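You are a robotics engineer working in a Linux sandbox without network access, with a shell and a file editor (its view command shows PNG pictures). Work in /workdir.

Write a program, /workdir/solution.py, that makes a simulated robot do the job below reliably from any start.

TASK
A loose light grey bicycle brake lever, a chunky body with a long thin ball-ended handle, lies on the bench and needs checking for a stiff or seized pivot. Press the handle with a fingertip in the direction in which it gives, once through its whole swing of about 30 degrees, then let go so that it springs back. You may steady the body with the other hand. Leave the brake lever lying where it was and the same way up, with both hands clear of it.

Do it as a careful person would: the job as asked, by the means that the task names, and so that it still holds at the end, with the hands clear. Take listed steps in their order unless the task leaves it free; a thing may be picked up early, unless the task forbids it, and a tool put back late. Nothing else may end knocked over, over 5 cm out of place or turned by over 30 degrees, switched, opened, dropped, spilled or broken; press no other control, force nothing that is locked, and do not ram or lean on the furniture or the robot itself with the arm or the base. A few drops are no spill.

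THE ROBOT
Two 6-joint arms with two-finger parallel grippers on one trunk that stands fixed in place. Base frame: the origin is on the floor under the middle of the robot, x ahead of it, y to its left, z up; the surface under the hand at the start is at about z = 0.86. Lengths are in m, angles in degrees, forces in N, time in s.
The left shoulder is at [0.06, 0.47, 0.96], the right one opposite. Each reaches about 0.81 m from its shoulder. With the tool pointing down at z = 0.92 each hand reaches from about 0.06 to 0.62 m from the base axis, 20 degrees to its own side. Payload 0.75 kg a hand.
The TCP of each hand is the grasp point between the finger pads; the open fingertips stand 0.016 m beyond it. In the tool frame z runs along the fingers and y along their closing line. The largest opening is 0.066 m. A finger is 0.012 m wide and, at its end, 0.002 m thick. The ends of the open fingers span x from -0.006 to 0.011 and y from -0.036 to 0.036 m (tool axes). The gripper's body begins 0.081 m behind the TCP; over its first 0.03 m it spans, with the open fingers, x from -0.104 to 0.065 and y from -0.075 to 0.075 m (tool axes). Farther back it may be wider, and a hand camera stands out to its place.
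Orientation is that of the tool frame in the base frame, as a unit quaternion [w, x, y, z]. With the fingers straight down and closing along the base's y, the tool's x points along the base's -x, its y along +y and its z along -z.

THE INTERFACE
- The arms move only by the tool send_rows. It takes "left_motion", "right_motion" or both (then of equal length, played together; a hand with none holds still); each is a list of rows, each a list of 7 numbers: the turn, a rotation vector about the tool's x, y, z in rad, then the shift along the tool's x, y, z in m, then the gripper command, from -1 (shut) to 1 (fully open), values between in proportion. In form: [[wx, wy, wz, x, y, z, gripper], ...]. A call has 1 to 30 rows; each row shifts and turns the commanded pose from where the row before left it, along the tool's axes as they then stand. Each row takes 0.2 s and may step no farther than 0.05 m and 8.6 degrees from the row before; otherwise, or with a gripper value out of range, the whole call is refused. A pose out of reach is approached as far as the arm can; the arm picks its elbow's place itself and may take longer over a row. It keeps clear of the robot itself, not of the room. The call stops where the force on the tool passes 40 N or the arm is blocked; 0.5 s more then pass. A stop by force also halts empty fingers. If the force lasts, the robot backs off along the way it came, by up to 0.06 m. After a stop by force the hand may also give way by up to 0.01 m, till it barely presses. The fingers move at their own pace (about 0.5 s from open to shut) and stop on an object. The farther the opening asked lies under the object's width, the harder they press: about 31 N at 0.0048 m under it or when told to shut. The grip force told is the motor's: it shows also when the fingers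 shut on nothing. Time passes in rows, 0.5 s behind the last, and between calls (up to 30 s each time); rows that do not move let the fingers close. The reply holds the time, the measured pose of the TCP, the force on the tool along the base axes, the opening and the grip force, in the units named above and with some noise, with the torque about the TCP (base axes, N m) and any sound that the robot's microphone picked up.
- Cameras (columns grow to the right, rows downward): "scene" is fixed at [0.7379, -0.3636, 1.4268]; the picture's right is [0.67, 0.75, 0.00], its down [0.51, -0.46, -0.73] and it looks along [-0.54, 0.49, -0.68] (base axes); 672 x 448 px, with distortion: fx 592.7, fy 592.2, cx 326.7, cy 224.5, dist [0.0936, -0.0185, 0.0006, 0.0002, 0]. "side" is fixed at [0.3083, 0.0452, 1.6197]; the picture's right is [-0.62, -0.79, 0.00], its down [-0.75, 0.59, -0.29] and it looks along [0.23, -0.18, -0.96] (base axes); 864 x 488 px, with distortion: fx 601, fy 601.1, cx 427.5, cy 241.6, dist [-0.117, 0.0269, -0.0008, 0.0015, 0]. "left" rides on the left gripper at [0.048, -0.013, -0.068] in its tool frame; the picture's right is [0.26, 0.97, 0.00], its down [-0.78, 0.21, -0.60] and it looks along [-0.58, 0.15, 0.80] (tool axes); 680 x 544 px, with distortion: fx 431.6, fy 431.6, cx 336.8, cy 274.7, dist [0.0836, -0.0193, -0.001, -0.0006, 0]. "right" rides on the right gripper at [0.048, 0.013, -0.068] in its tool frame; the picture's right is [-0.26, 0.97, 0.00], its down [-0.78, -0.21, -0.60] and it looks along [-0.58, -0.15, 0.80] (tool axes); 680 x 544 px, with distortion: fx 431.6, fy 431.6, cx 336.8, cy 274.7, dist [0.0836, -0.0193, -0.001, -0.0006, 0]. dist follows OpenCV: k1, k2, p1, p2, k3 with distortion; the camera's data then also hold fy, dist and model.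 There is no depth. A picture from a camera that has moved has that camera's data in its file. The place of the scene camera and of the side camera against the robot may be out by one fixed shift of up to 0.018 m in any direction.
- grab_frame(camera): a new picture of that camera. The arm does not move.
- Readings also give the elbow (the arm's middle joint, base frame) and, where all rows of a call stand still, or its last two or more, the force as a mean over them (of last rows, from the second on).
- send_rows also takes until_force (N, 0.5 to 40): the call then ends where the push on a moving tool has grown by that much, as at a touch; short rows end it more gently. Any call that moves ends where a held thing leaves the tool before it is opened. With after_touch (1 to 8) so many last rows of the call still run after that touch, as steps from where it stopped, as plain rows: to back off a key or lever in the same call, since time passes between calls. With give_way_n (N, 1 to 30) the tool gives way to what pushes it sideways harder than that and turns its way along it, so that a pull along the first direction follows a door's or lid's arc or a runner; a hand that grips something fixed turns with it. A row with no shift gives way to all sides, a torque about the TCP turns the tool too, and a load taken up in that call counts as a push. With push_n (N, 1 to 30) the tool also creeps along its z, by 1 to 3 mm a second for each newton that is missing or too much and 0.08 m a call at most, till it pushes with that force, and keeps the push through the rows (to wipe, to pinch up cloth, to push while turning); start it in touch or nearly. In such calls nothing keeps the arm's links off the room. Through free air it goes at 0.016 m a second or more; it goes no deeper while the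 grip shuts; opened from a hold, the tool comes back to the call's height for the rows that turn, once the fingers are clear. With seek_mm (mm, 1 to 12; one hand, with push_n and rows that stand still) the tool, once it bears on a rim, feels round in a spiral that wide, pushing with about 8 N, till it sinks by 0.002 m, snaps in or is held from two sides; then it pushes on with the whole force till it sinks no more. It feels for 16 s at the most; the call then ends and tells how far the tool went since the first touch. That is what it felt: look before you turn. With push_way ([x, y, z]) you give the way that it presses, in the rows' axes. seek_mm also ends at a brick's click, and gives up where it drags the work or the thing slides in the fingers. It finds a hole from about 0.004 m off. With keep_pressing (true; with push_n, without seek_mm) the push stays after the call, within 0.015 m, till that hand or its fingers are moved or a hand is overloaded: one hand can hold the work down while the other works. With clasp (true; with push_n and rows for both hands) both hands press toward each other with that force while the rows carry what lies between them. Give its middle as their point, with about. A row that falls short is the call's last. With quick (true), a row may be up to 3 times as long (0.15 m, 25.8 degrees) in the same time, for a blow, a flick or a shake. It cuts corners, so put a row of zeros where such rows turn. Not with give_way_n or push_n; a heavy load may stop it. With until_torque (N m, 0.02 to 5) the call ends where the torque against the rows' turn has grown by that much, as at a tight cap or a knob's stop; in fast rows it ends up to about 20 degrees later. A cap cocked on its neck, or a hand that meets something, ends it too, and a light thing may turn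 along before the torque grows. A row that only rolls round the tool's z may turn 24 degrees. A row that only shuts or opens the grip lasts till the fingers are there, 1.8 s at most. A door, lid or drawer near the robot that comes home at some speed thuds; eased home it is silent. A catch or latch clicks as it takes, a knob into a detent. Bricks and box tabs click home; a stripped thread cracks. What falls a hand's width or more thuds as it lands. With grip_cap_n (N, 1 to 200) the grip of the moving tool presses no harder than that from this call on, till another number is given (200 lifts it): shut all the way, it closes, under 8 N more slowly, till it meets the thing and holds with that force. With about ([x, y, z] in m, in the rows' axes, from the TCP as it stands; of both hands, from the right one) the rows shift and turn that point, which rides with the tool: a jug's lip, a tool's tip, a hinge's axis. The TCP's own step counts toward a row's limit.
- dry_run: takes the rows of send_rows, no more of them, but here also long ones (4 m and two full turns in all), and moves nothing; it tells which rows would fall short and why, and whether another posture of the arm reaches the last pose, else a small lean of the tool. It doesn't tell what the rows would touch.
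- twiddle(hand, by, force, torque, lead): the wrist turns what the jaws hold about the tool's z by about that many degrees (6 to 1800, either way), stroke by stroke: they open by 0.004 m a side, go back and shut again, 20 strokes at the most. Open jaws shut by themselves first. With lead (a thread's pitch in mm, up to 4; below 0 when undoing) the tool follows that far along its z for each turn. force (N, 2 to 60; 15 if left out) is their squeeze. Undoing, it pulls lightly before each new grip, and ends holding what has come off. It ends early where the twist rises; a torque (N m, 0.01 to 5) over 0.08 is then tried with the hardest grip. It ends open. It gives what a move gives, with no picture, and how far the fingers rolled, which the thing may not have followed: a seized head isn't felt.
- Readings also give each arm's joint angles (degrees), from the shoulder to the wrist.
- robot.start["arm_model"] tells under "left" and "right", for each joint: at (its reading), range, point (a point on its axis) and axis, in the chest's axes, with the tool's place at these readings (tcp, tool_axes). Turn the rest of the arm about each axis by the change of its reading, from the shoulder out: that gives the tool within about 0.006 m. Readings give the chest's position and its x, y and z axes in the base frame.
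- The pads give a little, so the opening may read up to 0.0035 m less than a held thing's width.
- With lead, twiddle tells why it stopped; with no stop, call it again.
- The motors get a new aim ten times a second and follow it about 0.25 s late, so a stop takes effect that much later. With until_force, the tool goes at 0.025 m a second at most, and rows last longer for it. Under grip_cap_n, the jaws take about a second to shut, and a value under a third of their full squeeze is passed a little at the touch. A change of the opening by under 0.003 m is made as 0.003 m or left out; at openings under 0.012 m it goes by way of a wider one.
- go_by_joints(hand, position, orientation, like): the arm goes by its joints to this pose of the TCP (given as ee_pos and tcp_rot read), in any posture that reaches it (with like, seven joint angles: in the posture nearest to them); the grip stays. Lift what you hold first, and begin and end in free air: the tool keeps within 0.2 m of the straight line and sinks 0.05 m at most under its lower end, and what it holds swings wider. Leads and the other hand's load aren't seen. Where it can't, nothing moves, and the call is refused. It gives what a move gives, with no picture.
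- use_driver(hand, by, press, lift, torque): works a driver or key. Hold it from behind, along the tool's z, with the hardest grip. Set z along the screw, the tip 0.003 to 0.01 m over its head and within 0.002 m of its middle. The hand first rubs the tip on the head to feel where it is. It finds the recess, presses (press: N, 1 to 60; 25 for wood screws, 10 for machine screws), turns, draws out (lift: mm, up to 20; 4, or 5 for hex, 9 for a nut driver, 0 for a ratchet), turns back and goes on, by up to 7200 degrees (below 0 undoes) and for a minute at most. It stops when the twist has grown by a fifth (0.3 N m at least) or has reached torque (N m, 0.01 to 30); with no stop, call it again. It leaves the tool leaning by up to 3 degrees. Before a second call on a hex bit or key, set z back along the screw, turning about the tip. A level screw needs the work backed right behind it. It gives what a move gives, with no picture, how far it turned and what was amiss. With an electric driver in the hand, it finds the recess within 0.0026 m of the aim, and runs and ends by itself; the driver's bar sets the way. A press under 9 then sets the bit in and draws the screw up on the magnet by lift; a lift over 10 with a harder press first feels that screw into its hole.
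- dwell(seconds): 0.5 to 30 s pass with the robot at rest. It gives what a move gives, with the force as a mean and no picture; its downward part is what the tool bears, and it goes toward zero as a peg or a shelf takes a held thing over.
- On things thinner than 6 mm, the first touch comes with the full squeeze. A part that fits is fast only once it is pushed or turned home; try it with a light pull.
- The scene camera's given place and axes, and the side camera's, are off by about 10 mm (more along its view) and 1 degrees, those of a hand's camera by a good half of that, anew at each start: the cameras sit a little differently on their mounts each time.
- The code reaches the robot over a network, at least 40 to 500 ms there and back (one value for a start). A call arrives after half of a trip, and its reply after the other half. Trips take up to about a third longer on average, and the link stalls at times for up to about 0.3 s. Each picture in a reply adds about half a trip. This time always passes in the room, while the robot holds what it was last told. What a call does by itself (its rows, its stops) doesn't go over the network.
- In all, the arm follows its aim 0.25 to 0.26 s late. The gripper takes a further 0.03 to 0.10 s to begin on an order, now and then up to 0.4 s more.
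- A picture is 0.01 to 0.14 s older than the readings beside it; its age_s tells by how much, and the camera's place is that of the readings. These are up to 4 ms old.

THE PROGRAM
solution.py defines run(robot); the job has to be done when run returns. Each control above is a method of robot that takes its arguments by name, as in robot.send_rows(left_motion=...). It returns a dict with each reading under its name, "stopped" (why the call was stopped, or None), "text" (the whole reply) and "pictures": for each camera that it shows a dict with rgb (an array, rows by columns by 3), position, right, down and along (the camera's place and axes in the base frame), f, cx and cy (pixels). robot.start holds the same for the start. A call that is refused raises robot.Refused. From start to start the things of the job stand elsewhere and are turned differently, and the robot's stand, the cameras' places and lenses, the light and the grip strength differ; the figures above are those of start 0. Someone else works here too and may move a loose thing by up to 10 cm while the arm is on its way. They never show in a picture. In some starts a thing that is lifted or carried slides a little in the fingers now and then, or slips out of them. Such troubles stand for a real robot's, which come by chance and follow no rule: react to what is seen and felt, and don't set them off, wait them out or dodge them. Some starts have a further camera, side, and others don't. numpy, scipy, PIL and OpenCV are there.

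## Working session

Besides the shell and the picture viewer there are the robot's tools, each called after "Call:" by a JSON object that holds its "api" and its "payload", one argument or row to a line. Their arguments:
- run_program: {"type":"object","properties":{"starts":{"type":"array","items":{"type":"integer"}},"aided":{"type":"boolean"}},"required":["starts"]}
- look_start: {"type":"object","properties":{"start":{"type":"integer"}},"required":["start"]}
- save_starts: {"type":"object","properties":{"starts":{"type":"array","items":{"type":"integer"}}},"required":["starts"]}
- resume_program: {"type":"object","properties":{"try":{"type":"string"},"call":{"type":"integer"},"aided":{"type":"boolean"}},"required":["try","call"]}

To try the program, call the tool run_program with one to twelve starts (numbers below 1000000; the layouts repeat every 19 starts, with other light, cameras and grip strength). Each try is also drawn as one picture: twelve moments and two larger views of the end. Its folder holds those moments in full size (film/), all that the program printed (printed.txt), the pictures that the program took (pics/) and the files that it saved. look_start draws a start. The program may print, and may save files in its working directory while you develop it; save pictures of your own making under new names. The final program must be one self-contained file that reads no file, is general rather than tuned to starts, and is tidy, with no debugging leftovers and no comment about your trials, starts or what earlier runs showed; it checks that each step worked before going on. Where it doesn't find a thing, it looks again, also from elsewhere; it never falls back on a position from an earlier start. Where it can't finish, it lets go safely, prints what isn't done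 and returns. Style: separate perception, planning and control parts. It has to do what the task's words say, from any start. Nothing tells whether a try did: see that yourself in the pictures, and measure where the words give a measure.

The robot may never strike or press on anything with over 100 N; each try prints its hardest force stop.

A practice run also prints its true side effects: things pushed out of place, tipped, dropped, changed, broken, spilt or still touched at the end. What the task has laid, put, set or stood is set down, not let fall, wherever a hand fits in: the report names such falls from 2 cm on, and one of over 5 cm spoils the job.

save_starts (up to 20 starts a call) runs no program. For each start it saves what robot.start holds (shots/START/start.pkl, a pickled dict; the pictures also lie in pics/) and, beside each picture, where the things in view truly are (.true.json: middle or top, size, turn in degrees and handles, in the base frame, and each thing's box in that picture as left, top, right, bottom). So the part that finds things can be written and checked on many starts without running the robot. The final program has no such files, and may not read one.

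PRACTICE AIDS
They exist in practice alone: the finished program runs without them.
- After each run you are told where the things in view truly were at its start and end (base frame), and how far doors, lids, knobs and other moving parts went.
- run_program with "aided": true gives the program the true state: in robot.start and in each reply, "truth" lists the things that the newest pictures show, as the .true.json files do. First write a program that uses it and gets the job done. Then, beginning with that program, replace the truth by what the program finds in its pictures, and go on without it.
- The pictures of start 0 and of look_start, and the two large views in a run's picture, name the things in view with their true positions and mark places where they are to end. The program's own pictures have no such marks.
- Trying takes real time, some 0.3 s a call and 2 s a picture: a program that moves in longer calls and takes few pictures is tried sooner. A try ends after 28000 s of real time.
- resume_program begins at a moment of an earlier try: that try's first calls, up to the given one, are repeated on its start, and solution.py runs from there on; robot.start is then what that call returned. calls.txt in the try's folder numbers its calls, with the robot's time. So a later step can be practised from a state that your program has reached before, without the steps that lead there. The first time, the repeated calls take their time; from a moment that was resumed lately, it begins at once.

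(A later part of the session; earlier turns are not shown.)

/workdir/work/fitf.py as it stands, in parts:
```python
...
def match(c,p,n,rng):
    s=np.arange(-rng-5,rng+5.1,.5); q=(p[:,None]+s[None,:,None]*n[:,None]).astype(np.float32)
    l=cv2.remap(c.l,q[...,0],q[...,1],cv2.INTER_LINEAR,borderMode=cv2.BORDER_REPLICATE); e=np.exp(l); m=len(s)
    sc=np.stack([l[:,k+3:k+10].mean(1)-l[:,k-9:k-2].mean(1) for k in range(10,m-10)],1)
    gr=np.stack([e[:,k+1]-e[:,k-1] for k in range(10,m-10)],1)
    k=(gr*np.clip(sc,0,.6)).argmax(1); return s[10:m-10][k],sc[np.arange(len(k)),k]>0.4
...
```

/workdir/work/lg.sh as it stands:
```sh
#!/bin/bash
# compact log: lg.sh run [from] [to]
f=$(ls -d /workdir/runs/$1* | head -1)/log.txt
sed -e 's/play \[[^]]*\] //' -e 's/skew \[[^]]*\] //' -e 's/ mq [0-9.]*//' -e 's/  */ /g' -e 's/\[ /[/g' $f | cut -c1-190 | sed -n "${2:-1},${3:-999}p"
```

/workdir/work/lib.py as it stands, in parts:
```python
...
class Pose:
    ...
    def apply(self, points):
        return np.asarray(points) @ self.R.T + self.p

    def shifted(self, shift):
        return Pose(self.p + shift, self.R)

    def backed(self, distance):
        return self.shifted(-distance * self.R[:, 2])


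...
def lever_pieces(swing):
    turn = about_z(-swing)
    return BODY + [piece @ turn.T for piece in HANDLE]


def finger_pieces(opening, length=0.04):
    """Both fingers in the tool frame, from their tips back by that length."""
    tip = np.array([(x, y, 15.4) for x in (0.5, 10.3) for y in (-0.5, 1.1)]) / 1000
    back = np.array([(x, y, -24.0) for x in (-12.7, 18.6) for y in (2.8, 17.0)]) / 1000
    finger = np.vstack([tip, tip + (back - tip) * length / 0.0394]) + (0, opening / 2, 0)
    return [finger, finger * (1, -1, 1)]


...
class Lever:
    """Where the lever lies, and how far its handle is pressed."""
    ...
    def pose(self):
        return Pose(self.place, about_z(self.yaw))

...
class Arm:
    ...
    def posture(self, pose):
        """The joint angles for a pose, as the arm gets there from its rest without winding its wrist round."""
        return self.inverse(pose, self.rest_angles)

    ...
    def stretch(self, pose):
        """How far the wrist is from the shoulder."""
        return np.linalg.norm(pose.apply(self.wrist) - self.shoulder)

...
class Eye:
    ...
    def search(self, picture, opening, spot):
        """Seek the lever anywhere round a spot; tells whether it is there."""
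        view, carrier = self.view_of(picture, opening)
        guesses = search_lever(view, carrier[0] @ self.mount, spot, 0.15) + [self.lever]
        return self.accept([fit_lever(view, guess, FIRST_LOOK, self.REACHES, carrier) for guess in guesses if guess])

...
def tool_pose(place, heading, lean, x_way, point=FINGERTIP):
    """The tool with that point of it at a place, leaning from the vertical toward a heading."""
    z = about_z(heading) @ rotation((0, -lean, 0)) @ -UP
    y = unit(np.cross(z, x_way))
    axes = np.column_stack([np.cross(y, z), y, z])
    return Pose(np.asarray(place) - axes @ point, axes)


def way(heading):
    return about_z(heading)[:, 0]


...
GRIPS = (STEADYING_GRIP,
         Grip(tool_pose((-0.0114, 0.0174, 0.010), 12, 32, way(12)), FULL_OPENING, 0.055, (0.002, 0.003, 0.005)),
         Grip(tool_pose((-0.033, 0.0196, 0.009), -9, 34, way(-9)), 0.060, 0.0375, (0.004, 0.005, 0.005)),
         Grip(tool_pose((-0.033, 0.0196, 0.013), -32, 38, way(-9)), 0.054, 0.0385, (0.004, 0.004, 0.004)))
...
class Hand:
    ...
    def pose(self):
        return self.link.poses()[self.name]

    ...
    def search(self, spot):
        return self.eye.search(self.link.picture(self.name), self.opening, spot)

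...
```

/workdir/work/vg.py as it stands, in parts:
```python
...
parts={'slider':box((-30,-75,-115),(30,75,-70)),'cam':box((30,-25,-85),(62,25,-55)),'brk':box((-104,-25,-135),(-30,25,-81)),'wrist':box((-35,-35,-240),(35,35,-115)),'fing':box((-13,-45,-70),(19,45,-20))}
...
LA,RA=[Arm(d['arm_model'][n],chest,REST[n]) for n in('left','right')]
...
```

View /workdir/runs/024_start34/film.png

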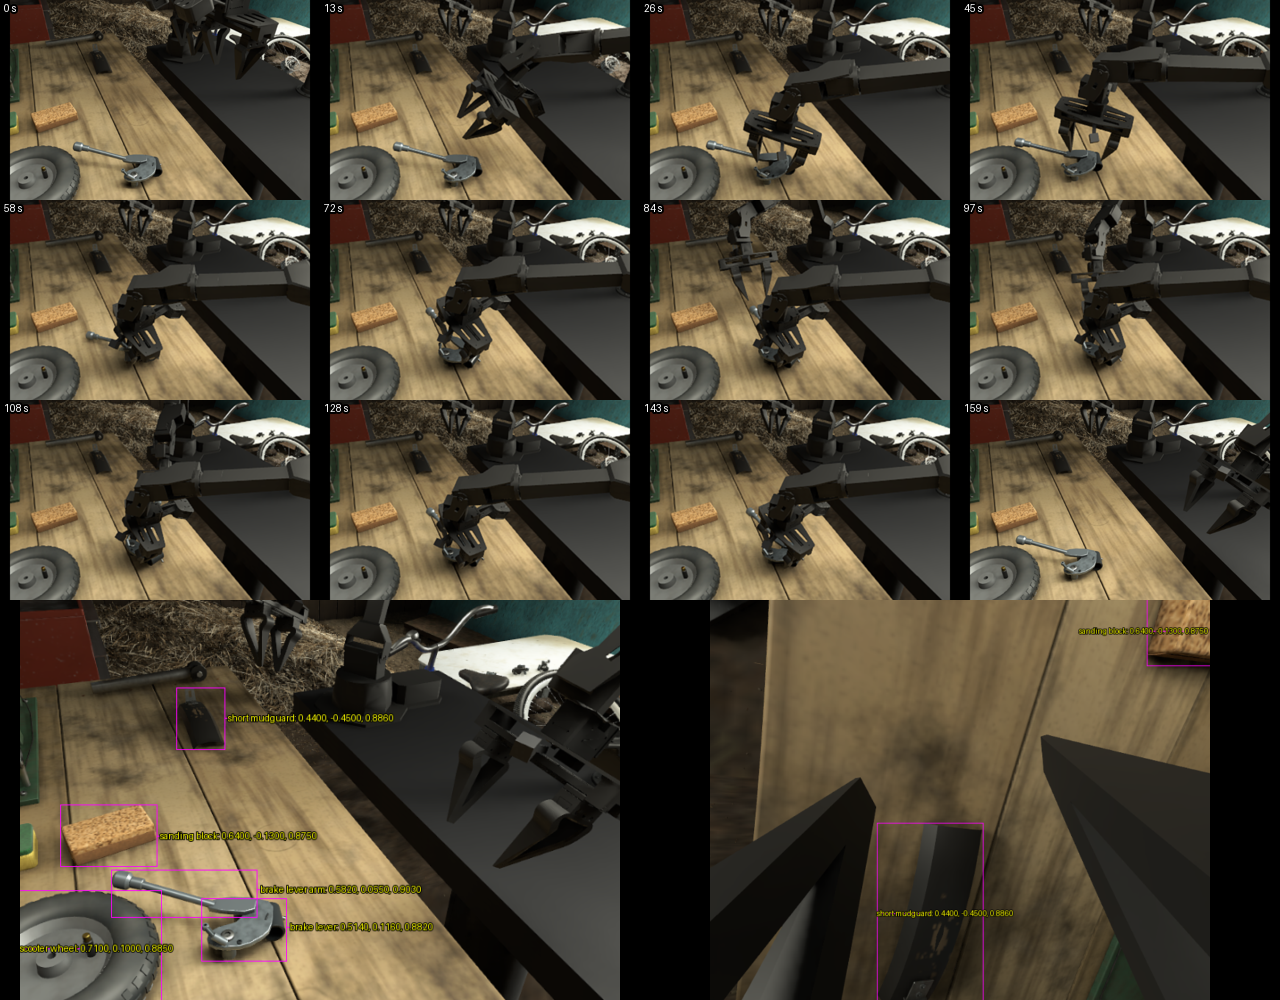

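```bash
cd /workdir/work && python3 sheet.py 024_start34 0 1 3 4 15 17 && grep -m3 " look[0-9] " ../runs/024_start34/log.txt | cut -c1-220; cat sheet.py hs.py
```

```text
     look0 l  x4 [485.1 133.7 857. ] yaw -0.3 sw 0.0 skew [-0.8  0.1] q 0.93 0.98 n380 mq 1.00 tip [ -6.6   0.4 124.9] c -100.5 T (-0.0, [0.48, 0.15, 0.882], -90.0, 0)
     look1 l  x1 [484.2 131.8 858.7] yaw -1.0 sw 0.0 skew [-0.3 -0.9] q 0.82 0.82 n407 mq 1.00 tip [ 6.5 33.4 78.5] c -34.5 T (-0.0, [0.48, 0.15, 0.882], -90.0, 0)
     look2 l  x1 [485.  130.7 857.9] yaw -2.4 sw 0.0 skew [-0.2 -2.8] q 0.78 0.77 n348 mq 1.00 tip [ 3.4 33.3 39. ] c -33.8 T (-0.0, [0.48, 0.15, 0.882], -90.0, 0)
import sys,glob,cv2,numpy as np
d=glob.glob(f'/workdir/runs/{sys.argv[1]}*')[0]; fs=sorted(glob.glob(d+'/ov*.jpg'))
if len(sys.argv)>2: fs=[fs[int(k)] for k in sys.argv[2:]]
n=4 if len(fs)>6 else 3; w=1600//n
ims=[cv2.resize(cv2.imread(f),(w,int(w*.8)),interpolation=cv2.INTER_AREA) for f in fs]
while len(ims)%n: ims.append(ims[0]*0)
cv2.imwrite('/workdir/work/z.png',np.vstack([np.hstack(ims[r:r+n]) for r in range(0,len(ims),n)]))
import sys,glob,re
sq=lambda s:re.sub(r'\s+',' ',s).replace('[ ','[').replace(' ]',']')
g=lambda p,s:(re.search(p,s) or [0,''])[1]
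for a in sys.argv[1:]:
  for d in sorted(glob.glob(f'/workdir/runs/{a}*')):
    L=open(d+'/log.txt').read().split('\n')
    k=next((i for i,x in enumerate(L) if 'advance' in x),None)
    if k is None: print(d,'no stroke'); continue
    f=[i for i in range(k) if 'fingers l' in L[i]]
    close=f[-2]
    lk=lambda i,s:next(L[j] for j in range(i,len(L) if s>0 else -1,s) if re.search(r'look\d+ l  ',L[j]))
    t=lambda x:sq(g(r'tip (\[.*?\])',x))+' c'+g(r' c ([-\d.]+)',x)+' t'+g(r'(\d+)\)$',x)
    by=[i for i,x in enumerate(L) if x.strip().startswith('by ') and float(x.split()[1])>0]
    w=max(float(g(r'\] (0\.0\d*)',x) or 0) for x in L if 'advance' in x)
    print(d.split('/')[-1],'pre',t(lk(close,-1)),'| shut',*L[close].split()[2:4],t(lk(close,1)),'| go',g(r'(\d+)\)$',lk(k,-1)),'| end',t(lk(by[-1],-1)),'slip',g(r'slip ([-\d.]+)',L[by[-1]]),'w %.1f'%(w*1e3),'n',len(by))
```

View /workdir/work/z.png

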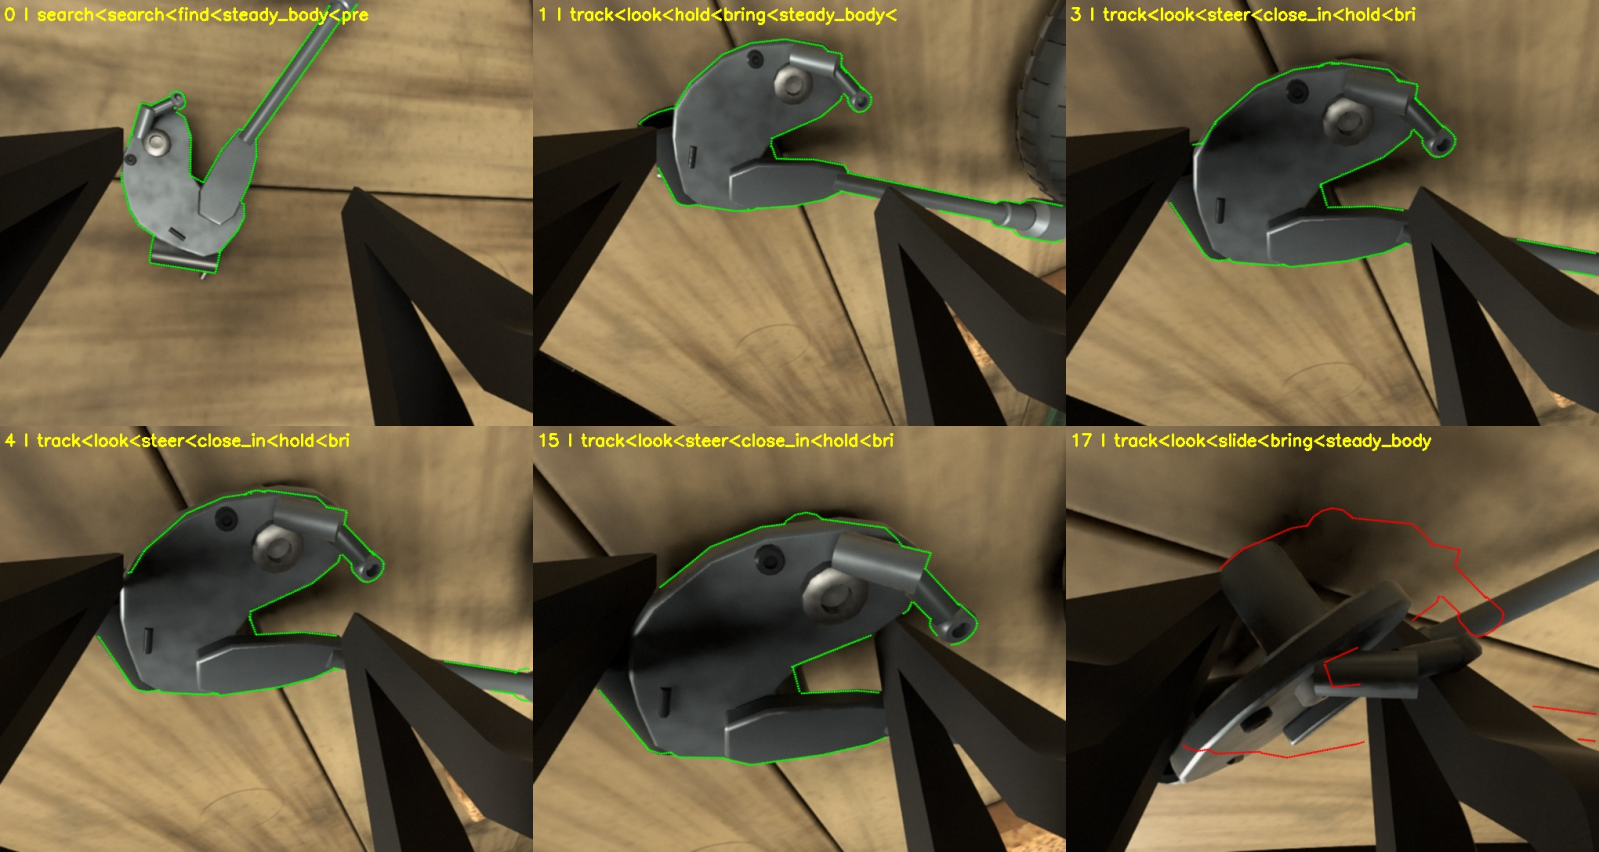

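```bash
cd /workdir/work && cat > ss.py <<'E'
import sys,glob,re
sq=lambda s:re.sub(r'\s+',' ',s).replace('[ ','[').replace(' ]',']')
g=lambda p,s:(re.search(p,s) or [0,''])[1]
import collections
S=collections.defaultdict(list); N=collections.Counter()
for a in sys.argv[1:]:
  for d in sorted(glob.glob(f'/workdir/runs/{a}*')):
    try: L=open(d+'/log.txt').read().split('\n')
    except: continue
    n=d.split('/')[-1]
    for i,x in enumerate(L[:-1]):
        if not re.match(r't\d+ l ',x): continue
        lk=L[i+1]
        if ' look' not in lk: continue
        c=float(g(r' c ([-\d.]+)',lk) or 0); grip='steady' if c>-55 else 'plate' if c>-88 else 'tube'
        e=[float(v) for v in g(r'err \[(.*?)\]',x).split()]
        if 'steer<' in x:
            N[grip]+=1
            if e[2]>7: print('HIGH',n,grip,e,sq(g(r'tip (\[.*?\])',lk)),'prev',sq(g(r'tip (\[.*?\])',L[i-1])),sq(g(r' F (\[.*?\])',x)))
        if ' slide<' in x:
            S[grip].append((int(g(r'(\d+)\)$',lk) or -1),float(g(r' w ([\d.]+)',x)),e[2],n))
print(N)
for k,v in S.items():
    print(k,len(v),'tilts',collections.Counter(t[0] for t in v)); print('   ',[t for t in v if t[0]>3])
E
python3 ss.py 018 019 02
```

```text
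HIGH 018_start2 plate [0.9, -0.7, 7.4] [-26.1 13.2 41.4] prev [-24.7 6.8 40.] [11. -19. -2.]
HIGH 023_start12 plate [-1.8, -29.3, 28.6] [-27.5 14.5 63.4] prev [-28.9 8.4 96.7] [13. -12. -2.]
HIGH 023_start12 plate [3.5, -26.7, 28.8] [-25.6 21.2 63.2] prev [-27.5 14.5 63.4] [14. -12. -2.]
HIGH 023_start12 plate [2.9, -26.9, 27.9] [-26.1 20.4 62.6] prev [-25.6 21.2 63.2] [13. -12. -2.]
HIGH 023_start12 plate [2.7, -27.1, 28.4] [-25.7 20.1 62.9] prev [-26.1 20.4 62.6] [14. -13. -2.]
HIGH 023_start12 plate [2.3, -25.5, 28.2] [-27.2 21.2 63.1] prev [-25.7 20.1 62.9] [15. -14. -2.]
HIGH 023_start12 plate [3.1, -27.2, 29.0] [-25.7 20.2 63.8] prev [-27.2 21.2 63.1] [15. -13. -2.]
HIGH 023_start12 steady [25.2, -89.8, 126.8] [30.6 7.7 173.6] prev [28.1 9. 163.] [-4. 9. -0.]
HIGH 023_start12 steady [24.9, -92.4, 131.1] [27.8 8.5 167.5] prev [30.6 7.7 173.6] [2. -2. 0.]
HIGH 023_start12 steady [23.4, -89.5, 129.3] [27.3 9.4 167.] prev [27.8 8.5 167.5] [0. -1. 1.]
HIGH 023_start12 steady [23.7, -88.6, 129.0] [27.5 10.3 166.8] prev [27.3 9.4 167.] [0. -1. 1.]
HIGH 023_start12 steady [24.6, -88.0, 128.8] [27.5 11.4 166.5] prev [27.5 10.3 166.8] [1. -1. -0.]
HIGH 023_start12 steady [25.9, -87.2, 128.6] [27.2 11.8 167.2] prev [27.5 11.4 166.5] [0. -2. 0.]
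HIGH 023_start17 plate [1.2, -3.2, 7.3] [-10.1 14.9 16.2] prev [-17. 17.5 5.3] [-0. 1. -9.]
HIGH 024_start34 steady [3.9, -1.8, 26.5] [7.7 31.7 39.6] prev [7. 31.6 39.7] [6. -2. 32.]
HIGH 024_start34 steady [3.8, -2.8, 27.4] [7.4 32.2 40.] prev [7.7 31.7 39.6] [-24. 16. 23.]
HIGH 024_start34 steady [3.6, -1.5, 27.6] [7.6 32.1 39.8] prev [7.4 32.2 40.] [-24. 18. 24.]
HIGH 024_start34 steady [3.3, -2.0, 27.5] [9. 30.1 37.4] prev [7.6 32.1 39.8] [-24. 19. 24.]
HIGH 024_start34 steady [2.9, -2.9, 26.0] [8.8 30.4 38.2] prev [9. 30.1 37.4] [-14. 14. 26.]
HIGH 024_start34 steady [2.5, -1.9, 26.1] [7.5 32.2 40.2] prev [8.8 30.4 38.2] [-24. 19. 22.]
Counter({'steady': 171, 'plate': 90, 'tube': 26})
tube 12 tilts Counter({0: 5, 1: 3, 4: 1, 16: 1, 20: 1, 21: 1})
    [(4, 37.2, 3.5, '021_start16'), (16, 37.8, 4.4, '021_start16'), (20, 37.6, 10.9, '024_start35'), (21, 37.6, 10.3, '024_start35')]
plate 31 tilts Counter({0: 16, 1: 8, 2: 7})
    []
steady 47 tilts Counter({1: 17, 0: 15, 2: 7, 17: 3, 5: 1, 9: 1, 3: 1, 4: 1, 40: 1})
    [(5, 55.1, 3.6, '019_start14'), (17, 54.4, 3.1, '019_start20'), (17, 54.4, 4.4, '019_start20'), (17, 54.0, 3.9, '019_start20'), (9, 53.8, 6.2, '019_start7'), (4, 55.7, 3.5, '024_start28'), (40, 36.2, 11.2, '024_start34')]
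```

```bash
cd /workdir/work && ./lg.sh 024_start28 | grep -n "" | sed -n '/put_back/,$p' | cut -c1-165 | head -60; echo; ./lg.sh 024_start35 | tail -22 | cut -c1-165
```

```text
74:t88 l travel<find<put_back err [-1.1 0.5 2.8] 0.3 wd 0.480 F [-10. 10. -1.] w 66.0 
75: look30 l x5 [456.2 72.9 861.2] yaw -47.1 sw -0.0 q 0.87 0.95 n426 tip [-0. -3.8 125.7] c -59.6 T (-0.0, [0.467, 0.092, 0.882], -134.0, 0)
76:t92 l move<hold<bring<put_back err [0.2 1. 0.9] 0.4 wd 0.554 F [-20. 17. -7.] w 66.0 
77: look31 l x1 [453.9 77.1 858. ] yaw -48.2 sw -0.0 q 0.92 0.98 n429 tip [-2.5 28.4 84.2] c -33.8 T (-0.0, [0.467, 0.092, 0.882], -134.0, 0)
78:t94 l move<steer<close_in<hold<bring<put err [0.1 3.6 -2.3] 0.4 wd 0.550 F [-5. 4. 3.] w 66.0 
79: look32 l x1 [453.5 77.7 857.7] yaw -48.5 sw -0.0 q 0.88 0.70 n413 tip [3.2 34.6 37.5] c -34.3 T (-0.0, [0.467, 0.092, 0.882], -134.0, 0)
80:t95 l move<steer<close_in<hold<bring<put err [1.1 1.4 -4. ] 0.6 wd 0.552 F [-21. 18. -4.] w 66.0 
81: look33 l x1 [453.6 77.6 857.5] yaw -48.7 sw -0.0 q 0.88 0.68 n413 tip [4.7 34.1 35.5] c -34.3 T (-0.0, [0.467, 0.092, 0.882], -134.0, 0)
82:t96 l move<steer<close_in<hold<bring<put err [0.4 -0.8 4.1] 0.2 wd 0.551 F [4. -2. 6.] w 66.0 
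83: look34 l x1 [454. 77.6 857.8] yaw -49.2 sw 0.0 q 0.85 0.74 n466 tip [10.5 28.6 16. ] c -34.5 T (-0.0, [0.467, 0.092, 0.882], -134.0, 0)
84:t98 l move<steer<close_in<hold<bring<put err [-0.3 -1.4 0.7] 0.2 wd 0.551 F [4. -3. 6.] w 66.0 
85: look35 l x1 [453.9 77.5 857.7] yaw -49.4 sw 0.0 q 0.82 0.71 n451 tip [10.6 27.8 12.9] c -34.9 T (-0.0, [0.467, 0.092, 0.882], -134.0, 0)
86: fingers l 56.6 25.1 
87: look36 l x1 [455.5 74.7 857.8] yaw -47.6 sw 0.0 q 0.85 0.85 n425 tip [8.5 28.1 12.4] c -36.7 T (-0.0, [0.468, 0.09, 0.882], -132.0, 0)
88:t106 l slide<bring<put_back err [-3.3 -5.5 2.4] 0.5 wd 0.544 F [-10. 6. 3.] w 55.3 
89: look37 l x1 [529.3 121.5 859. ] yaw -0.2 sw 0.0 q 0.74 0.98 n385 tip [10. 29.3 12.4] c -41.5 T (-0.0, [0.526, 0.142, 0.882], -85.0, 1)
90:t107 l slide<bring<put_back err [-2.2 -5. 2.1] 0.4 wd 0.545 F [-14. 8. -1.] w 55.2 
91: look38 l x1 [529.8 124.6 859. ] yaw -4.5 sw 0.0 q 0.75 0.98 n387 tip [10. 29.2 12.4] c -41.7 T (-0.0, [0.528, 0.146, 0.883], -89.0, 1)
92:t108 l slide<bring<put_back err [-0.9 -4.8 0.7] 0.7 wd 0.544 F [9. -8. 11.] w 55.2 
93: look39 l x1 [530.3 124.6 858. ] yaw -5.1 sw 0.0 q 0.76 0.97 n392 tip [10.1 29.2 12.4] c -41.9 T (-0.0, [0.529, 0.146, 0.882], -90.0, 0)
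94:t110 l slide<bring<put_back err [-0.6 -4.4 1.8] 0.6 wd 0.543 F [22. -16. 2.] w 55.2 
95: look40 l x1 [531.2 125.3 858.3] yaw -5.3 sw 0.0 q 0.73 0.98 n382 tip [10.1 29.2 12.4] c -41.9 T (-0.0, [0.53, 0.146, 0.882], -90.0, 1)
96:t111 l slide<bring<put_back err [-0.5 -4. 1.6] 0.5 wd 0.542 F [21. -16. 2.] w 55.2 
97: look41 l x1 [531.1 125.3 858.4] yaw -5.3 sw 0.0 q 0.74 0.98 n384 tip [10.1 29.2 12.4] c -41.9 T (-0.0, [0.53, 0.147, 0.883], -90.0, 1)
98:TROUBLE the lever could not be slid into place
99: fingers l 66.0 0.1 
100:t115 l back_out<back_off<find<put_back err [1.3 1.6 -1.6] 0.3 wd 0.554 F [-4. 2. -10.] w 66.0 
101:t118 l travel<find<put_back err [0.2 1.5 2.8] 0.1 wd 0.499 F [16. -16. 2.] w 66.0 
102: look42 l x5 [535.1 120.8 861.1] yaw -4.5 sw 0.0 q 0.92 0.98 n384 tip [-5.4 4.2 126. ] c -93.5 T (-0.0, [0.53, 0.146, 0.882], -91.0, 0)
103:t123 l move<hold<bring<put_back err [-0.7 -1.1 0. ] 0.2 wd 0.555 F [-21. 15. -6.] w 66.0 
104: look43 l x1 [531.9 124.4 859.2] yaw -5.3 sw 0.0 q 0.90 0.96 n421 tip [-8.6 33.5 81.5] c -34.2 T (-0.0, [0.53, 0.146, 0.882], -91.0, 0)
105:t125 l move<steer<close_in<hold<bring<put err [-0.6 -2.2 1.6] 0.3 wd 0.556 F [-16. 10. -1.] w 66.0 
106: look44 l x1 [532.9 124.6 858.2] yaw -6.2 sw 0.0 q 0.82 0.70 n384 tip [3.7 29.6 42.3] c -34.4 T (-0.0, [0.53, 0.146, 0.882], -91.0, 0)
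107:t127 l move<steer<close_in<hold<bring<put err [-1.3 0.4 -1. ] 0.3 wd 0.558 F [-19. 12. -4.] w 66.0 
108: look45 l x1 [532.5 124.7 857.7] yaw -6.4 sw 0.0 q 0.76 0.74 n371 tip [4.1 32.3 38.9] c -34.6 T (-0.0, [0.53, 0.146, 0.882], -91.0, 0)
109:t128 l move<steer<close_in<hold<bring<put err [1.4 -1. -0.6] 0.2 wd 0.559 F [-17. 11. 0.] w 66.0 
110: look46 l x1 [532. 125.5 858.8] yaw -5.8 sw 0.0 q 0.72 0.95 n446 tip [12. 26.7 10.3] c -35.5 T (-0.0, [0.531, 0.146, 0.882], -91.0, 0)
111:t129 l move<steer<close_in<hold<bring<put err [0.4 -1.6 -2.7] 0.5 wd 0.554 F [25. -18. 0.] w 66.0 
112: look47 l x1 [531.7 125.1 858.7] yaw -5.5 sw 0.0 q 0.69 0.96 n427 tip [10.7 27.1 9.6] c -34.9 T (-0.0, [0.53, 0.146, 0.882], -91.0, 0)
113: fingers l 56.3 24.8 
114: look48 l x1 [533.6 123.9 859. ] yaw -3.7 sw 0.0 q 0.69 0.95 n371 tip [9.4 27.9 9.5] c -36.5 T (-0.0, [0.532, 0.144, 0.882], -89.0, 1)
115:t133 l slide<bring<put_back err [-0.4 -2.4 2.5] 0.2 wd 0.550 F [21. -17. 1.] w 56.2 
116: look49 l x1 [531.5 127.4 859.4] yaw -4.6 sw 0.0 q 0.71 0.95 n379 tip [9.3 27.8 9.6] c -36.6 T (-0.0, [0.53, 0.148, 0.883], -90.0, 1)
117: fingers l 66.0 0.1 
118:t138 l back_out<back_off<put_back err [1.4 -0.5 3.6] 0.5 wd 0.554 F [-0. 0. -8.] w 66.0 
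119: look50 l x1 [531.8 127.2 858.5] yaw -5.2 sw 0.0 q 0.90 0.95 n427 tip [-5.1 35.7 82.1] c -36.6 T (-0.0, [0.53, 0.148, 0.882], -91.0, 0)
120:t141 l travel<withdraw<<lambda> err [-0.3 3. 5.4] 1.2 wd 0.368 F [7. -11. 6.] w 66.0 

t138 l move<steer<close_in<hold<bring<put err [-0.1 0.7 -1.2] 0.4 wd 0.548 F [16. -12. -2.] w 66.1 
 look40 l x1 [461.7 77.5 859.5] yaw -50.3 sw 0.0 q 0.84 0.78 n442 tip [8.5 29.5 10.6] c -35.1 T (-0.0, [0.477, 0.098, 0.882], -141.0, 0)
 fingers l 56.6 33.0 
 look41 l x1 [461.2 78.6 860.2] yaw -48.7 sw 0.0 q 0.82 0.78 n394 tip [9. 28.4 10.8] c -36.7 T (-0.0, [0.477, 0.1, 0.883], -139.0, 0)
t147 l slide<bring<put_back err [-0.8 0.6 -0.2] 0.3 wd 0.514 F [16. -14. -2.] w 56.6 
 look42 l x1 [458.3 75.3 861.5] yaw 0.2 sw 0.0 q 0.76 0.98 n387 tip [9.1 28.2 10.6] c -36.8 T (-0.0, [0.458, 0.102, 0.883], -90.0, 1)
 fingers l 66.1 0.1 
t152 l back_out<back_off<hold<bring<put_b err [0.8 -1.8 5.5] 1.0 wd 0.528 F [1. 0. -8.] w 66.1 
t157 l move<hold<bring<put_back err [-1. 0.5 6.2] 1.1 wd 0.397 F [9. -12. -2.] w 54.0 
 look43 l x1 [452.3 69.3 863.8] yaw -1.4 sw 0.0 q 0.92 1.00 n218 tip [-45.6 34.1 78.2] c -98.2 T (-0.0, [0.458, 0.101, 0.882], -91.0, 0)
t159 l move<steer<close_in<hold<bring<put err [-1.3 0.1 2. ] 0.8 wd 0.384 F [-0. -3. 6.] w 54.0 
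 look44 l x1 [452.1 69.5 863.9] yaw -2.0 sw 0.0 q 0.92 1.00 n171 tip [-50. 28.5 37. ] c -99.0 T (-0.0, [0.458, 0.101, 0.882], -91.0, 0)
t161 l move<steer<close_in<hold<bring<put err [0.4 -0.2 -0.2] 0.4 wd 0.399 F [-8. 9. 2.] w 54.0 
 look45 l x1 [452.9 70.2 863.4] yaw -2.2 sw 0.0 q 0.89 1.00 n223 tip [-34.5 19.1 12.9] c -99.0 T (-0.0, [0.458, 0.101, 0.882], -91.0, 0)
 fingers l 37.6 32.9 
 look46 l x1 [455.4 75.4 872.2] yaw -0.2 sw 0.0 q 0.52 0.38 n99 tip [-35. 15.5 3.9] c -100.3 T (-0.0, [0.458, 0.109, 0.889], -88.0, 21)
t171 l slide<bring<put_back err [2.2 -3.4 10.3] 1.5 wd 0.523 F [-12. 17. 7.] w 37.6 
 look47 l x1 [528.4 -32.3 873.8] yaw -1.2 sw 0.0 q 0.60 0.09 n112 tip [-35.5 14.3 1.9] c -99.5 T (-0.0, [0.531, -0.002, 0.889], -89.0, 21)
 fingers l 53.6 0.0 
t177 l back_out<back_off<put_back err [-1. -2. 5.4] 1.2 wd 0.519 F [1. 2. -8.] w 53.6 
 look48 l x1 [529.6 -30.9 857.6] yaw -2.6 sw 0.0 q 0.83 1.00 n144 tip [-52.6 19.1 87.3] c -99.5 T (-0.0, [0.535, -0.006, 0.882], -92.0, 0)
t181 l travel<withdraw<<lambda> err [-0.4 -1. 9.3] 2.6 wd 0.369 F [8. -10. 2.] w 53.6 
```

```bash
cd /workdir/work && cat > t2.py <<'E'
from lib import *
from scipy.optimize import linprog
from scipy.spatial import ConvexHull
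np.set_printoptions(precision=1,suppress=True,linewidth=200)
H=[ConvexHull(p).equations for p in lever_pieces(0)]
def hit(P,op):
    for f in finger_pieces(op,.05):
        e=ConvexHull(P.apply(f)).equations
        for k,h in enumerate(H):
            A=np.vstack([e,h]); 
            if linprog([0,0,0],A[:,:3],-A[:,3],bounds=[(None,None)]*3).status==0: return k
    return None
for gi,g in enumerate(GRIPS):
  print('grip',gi)
  for b in (28,22,16,10,5,0):
    P=g.pose.backed(b/1e3); out=[]
    for ax in (1,0):
      for s in (-1,1):
        lo,hi=0,16
        if hit(P.shifted(P.R[:,ax]*s*hi/1e3),g.opening) is None and hit(P.shifted(P.R[:,ax]*s*8/1e3),g.opening) is None: out.append('free'); continue
        hi=8 if hit(P.shifted(P.R[:,ax]*s*8/1e3),g.opening) is not None else 16
        for _ in range(6):
            m=(lo+hi)/2
            if hit(P.shifted(P.R[:,ax]*s*m/1e3),g.opening) is None: lo=m
            else: hi=m
        out.append(f'{s*lo:.1f}({hit(P.shifted(P.R[:,ax]*s*hi/1e3),g.opening)})')
    print('  back',b,'y',out[:2],'x',out[2:],'tips z',[round(P.apply(f[:4])[:,2].min()*1e3) for f in finger_pieces(g.opening)])
E
python3 t2.py; grep -h "fingers l" ../runs/02[1-4]*/log.txt | awk '$4>3 {print $3,$4}' | sort -n | awk '{printf "%s/%s ",$1,$2}'
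```

```text
grip 0
  back 28 y ['free', 'free'] x ['free', 'free'] tips z [46, 32]
  back 22 y ['free', '2.8(0)'] x ['free', '8.0(7)'] tips z [40, 26]
  back 16 y ['free', '1.9(0)'] x ['-8.8(2)', '6.8(7)'] tips z [34, 21]
  back 10 y ['-6.1(1)', '2.4(0)'] x ['-6.9(2)', '5.5(7)'] tips z [29, 15]
  back 5 y ['-5.9(1)', '2.9(0)'] x ['-5.4(2)', '4.4(7)'] tips z [24, 10]
  back 0 y ['-5.5(1)', '3.2(0)'] x ['-3.9(2)', '3.4(7)'] tips z [19, 5]
grip 1
  back 28 y ['free', 'free'] x ['free', 'free'] tips z [31, 31]
  back 22 y ['-6.5(0)', '12.2(0)'] x ['free', 'free'] tips z [26, 26]
  back 16 y ['-3.6(0)', '5.0(0)'] x ['free', '14.2(8)'] tips z [21, 21]
  back 10 y ['-3.4(0)', '3.6(0)'] x ['free', '12.0(8)'] tips z [16, 16]
  back 5 y ['-3.8(0)', '3.6(0)'] x ['free', '11.5(8)'] tips z [12, 12]
  back 0 y ['-4.1(0)', '3.6(0)'] x ['free', '11.0(8)'] tips z [7, 7]
grip 2
  back 28 y ['free', 'free'] x ['free', 'free'] tips z [29, 29]
  back 22 y ['free', 'free'] x ['free', 'free'] tips z [24, 24]
  back 16 y ['free', 'free'] x ['free', 'free'] tips z [20, 20]
  back 10 y ['-10.8(2)', '11.0(2)'] x ['free', 'free'] tips z [15, 15]
  back 5 y ['-10.8(2)', '11.0(2)'] x ['free', '12.5(0)'] tips z [10, 10]
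  back 0 y ['-10.8(2)', '11.0(2)'] x ['free', '12.0(0)'] tips z [6, 6]
grip 3
  back 28 y ['free', 'free'] x ['free', 'free'] tips z [40, 24]
  back 22 y ['free', 'free'] x ['free', 'free'] tips z [35, 19]
  back 16 y ['free', 'free'] x ['free', 'free'] tips z [31, 15]
  back 10 y ['-14.8(2)', '8.8(2)'] x ['free', 'free'] tips z [26, 10]
  back 5 y ['-4.9(2)', '7.8(2)'] x ['free', 'free'] tips z [22, 6]
  back 0 y ['-5.2(0)', '6.5(2)'] x ['free', '7.9(0)'] tips z [18, 2]
37.4/27.7 37.4/28.2 37.5/30.9 37.5/31.0 37.6/32.9 37.6/32.9 37.8/23.3 37.8/23.6 53.1/20.6 53.6/26.9 54.7/32.8 54.8/32.6 55.0/20.7 55.1/27.2 55.2/21.7 55.3/30.0 55.5/29.3 55.6/29.8 55.7/33.2 55.7/33.6 55.9/32.7 56.0/26.5 56.0/27.9 56.0/7.7 56.1/28.8 56.2/16.6 56.2/21.8 56.2/24.9 56.2/26.5 56.2/26.6 56.2/28.9 56.2/29.5 56.2/32.0 56.2/33.1 56.2/33.3 56.2/33.4 56.3/20.8 56.3/24.8 56.3/24.8 56.3/32.5 56.3/6.2 56.3/8.7 56.3/9.6 56.4/11.0 56.4/12.0 56.4/13.3 56.4/28.9 56.4/32.2 56.4/5.2 56.5/10.8 56.5/24.7 56.5/32.6 56.6/16.5 56.6/25.1 56.6/29.0 56.6/32.7 56.6/32.7 56.6/32.8 56.6/33.0 56.6/33.2 56.6/9.2 56.6/9.2 56.7/21.3 56.7/22.6 56.7/33.3 56.7/7.1 56.8/10.7 56.8/24.2 56.8/24.5 56.8/24.7 56.8/30.9 56.9/17.0 56.9/7.9 57.0/10.6 57.0/11.2 57.0/13.4 57.0/26.0 57.1/33.1 57.3/23.4 57.3/26.8 57.3/27.2 57.3/4.8 57.3/5.7 57.4/28.7 57.6/22.4 57.7/8.9 57.8/10.4 58.0/27.3 58.1/32.7 58.3/10.3 58.3/24.1 
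```

```bash
cd /workdir/work && cat > t3.py <<'E'
from lib import *
from vg import LA as L,parts
np.set_printoptions(precision=0,suppress=True,linewidth=200)
G={'g2':GRIPS[2].pose,'g3':GRIPS[3].pose}
for lean in(38,42):
  for yo in (0,-6,-12):
    G[f'l{lean} y{yo}']=tool_pose((-0.033, 0.0196, 0.011), -9+yo, lean, way(-9+yo))
G['l38 h-17']=tool_pose((-0.033, 0.0196, 0.011), -17, 38, way(-9))
for k,P in G.items():
    low={n:round(P.apply(v)[:,2].min()*1e3) for n,v in parts.items() if n in('brk','slider')}
    print(k,[round(1e3*L.stretch(Lever(np.array([.534+d,-.021-d,.858]),y).pose@P)) for d,y in((0,-4),(0,0),(0,4),(.006,4))],L.posture(Lever(np.array([.534,-.021,.858]),0).pose@P),low)
E
python3 t3.py; ./lg.sh 024_start35 1 22 | cut -c1-170
```

```text
g2 [551, 558, 566, 574] [  55.   48.   57.  -30.   54. -121.] {'slider': 60, 'brk': 28}
g3 [518, 521, 526, 534] [  51.   40.   72.  -22.   33. -118.] {'slider': 39, 'brk': 22}
l38 y0 [541, 549, 557, 566] [  56.   46.   61.  -36.   50. -115.] {'slider': 57, 'brk': 20}
l38 y-6 [533, 539, 547, 555] [  55.   44.   65.  -34.   45. -121.] {'slider': 57, 'brk': 20}
l38 y-12 [525, 531, 538, 546] [  53.   42.   69.  -31.   40. -129.] {'slider': 57, 'brk': 20}
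l42 y0 [532, 540, 549, 558] [  57.   45.   65.  -42.   47. -109.] {'slider': 51, 'brk': 9}
l42 y-6 [522, 530, 538, 546] [  55.   43.   69.  -41.   41. -114.] {'slider': 51, 'brk': 9}
l42 y-12 [514, 520, 527, 536] [  54.   41.   73.  -39.   35. -121.] {'slider': 51, 'brk': 9}
l38 h-17 [531, 537, 544, 553] [  54.   43.   66.  -33.   43. -114.] {'slider': 49, 'brk': 18}
t5 r travel<withdraw<find<steady_body<p err [-2.3 -1.5 3. ] 0.9 wd 0.368 F [14. 6. 5.] w 66.1 
overview (array([542. , -27.1, 860. ]), np.float64(0.6)) (-0.0, [0.53, 0.0, 0.882], -90.0, 0)
t15 l travel<find<steady_body<press_hand err [0.6 1.1 -3.6] 0.3 wd 0.551 F [-0. -1. 5.] w 66.1 
 look0 l x4 [523.7 -31.2 862.7] yaw 0.3 sw 0.0 q 0.89 0.96 n334 tip [-17.8 42.4 117.4] c -108.3 T (-0.0, [0.53, 0.0, 0.882], -90.0, 0)
work [-60. 110. 0.] -48.0
t20 l move<hold<bring<steady_body<press_ err [-1.4 -0.7 0.8] 0.3 wd 0.514 F [13. -17. -1.] w 54.0 
 look1 l x1 [524.6 -31.4 863.6] yaw 0.2 sw 0.0 q 0.93 1.00 n173 tip [-52.4 28.5 73.9] c -99.4 T (-0.0, [0.53, 0.0, 0.882], -90.0, 0)
t22 l move<steer<close_in<hold<bring<ste err [-0. 1.2 -0.9] 0.4 wd 0.508 F [0. -3. 5.] w 54.0 
 look2 l x1 [525.3 -30.9 863.9] yaw -0.2 sw 0.0 q 0.92 1.00 n173 tip [-49.2 29.4 33.5] c -99.1 T (-0.0, [0.53, 0.0, 0.882], -90.0, 0)
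t24 l move<steer<close_in<hold<bring<ste err [0.1 -0.9 -0.9] 0.2 wd 0.523 F [-12. 15. 1.] w 54.0 
 look3 l x1 [526.1 -29.8 863.8] yaw -0.0 sw 0.0 q 0.75 1.00 n191 tip [-34.5 18.3 11.9] c -99.1 T (-0.0, [0.53, 0.0, 0.882], -90.0, 0)
 fingers l 37.6 32.9 
 look4 l x1 [528.4 -25.8 872.3] yaw 1.0 sw 0.0 q 0.60 0.20 n110 tip [-35.7 15. 4.3] c -99.6 T (-0.0, [0.53, 0.005, 0.888], -87.0, 18)
t33 l slide<bring<steady_body<press_hand err [2.5 -2.4 10.9] 1.5 wd 0.392 F [10. -12. -2.] w 37.6 
 look5 l x1 [467. 80.4 875.9] yaw -10.1 sw 0.0 q 0.62 0.00 n119 tip [-36.1 12.2 0.5] c -100.9 T (-0.0, [0.471, 0.106, 0.889], -100.0, 20)
 fingers l 53.6 0.2 
t38 l back_out<back_off<hold<bring<stead err [-1.1 0.7 4.4] 0.8 wd 0.389 F [1. -2. -9.] w 53.6 
t43 l move<hold<bring<steady_body<press_ err [-0.4 0.6 -0.2] 0.6 wd 0.509 F [-14. 10. -4.] w 65.7 
 look6 l FAILED x1 [467.2 87. 864. ] yaw -6.3 sw -0.0 q 0.42 0.48 n200 tip [3.5 29.4 89.7] c -38.9 T (-0.0, [0.476, 0.103, 0.882], -100.0, 0)
 look7 l x9 [472.3 77.8 860.7] yaw -9.7 sw -0.0 q 0.90 0.89 n400 tip [-3.6 36.2 93.4] c -34.7 T (-0.0, [0.476, 0.103, 0.882], -100.0, 0)
t46 l move<steer<close_in<hold<bring<ste err [-2. -0.3 0.3] 0.5 wd 0.524 F [-13. 13. -2.] w 65.7 
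 look8 l x1 [473.7 76. 859.8] yaw -10.8 sw 0.0 q 0.68 0.78 n322 tip [0.8 33.2 40.4] c -34.3 T (-0.0, [0.476, 0.103, 0.882], -100.0, 0)
```

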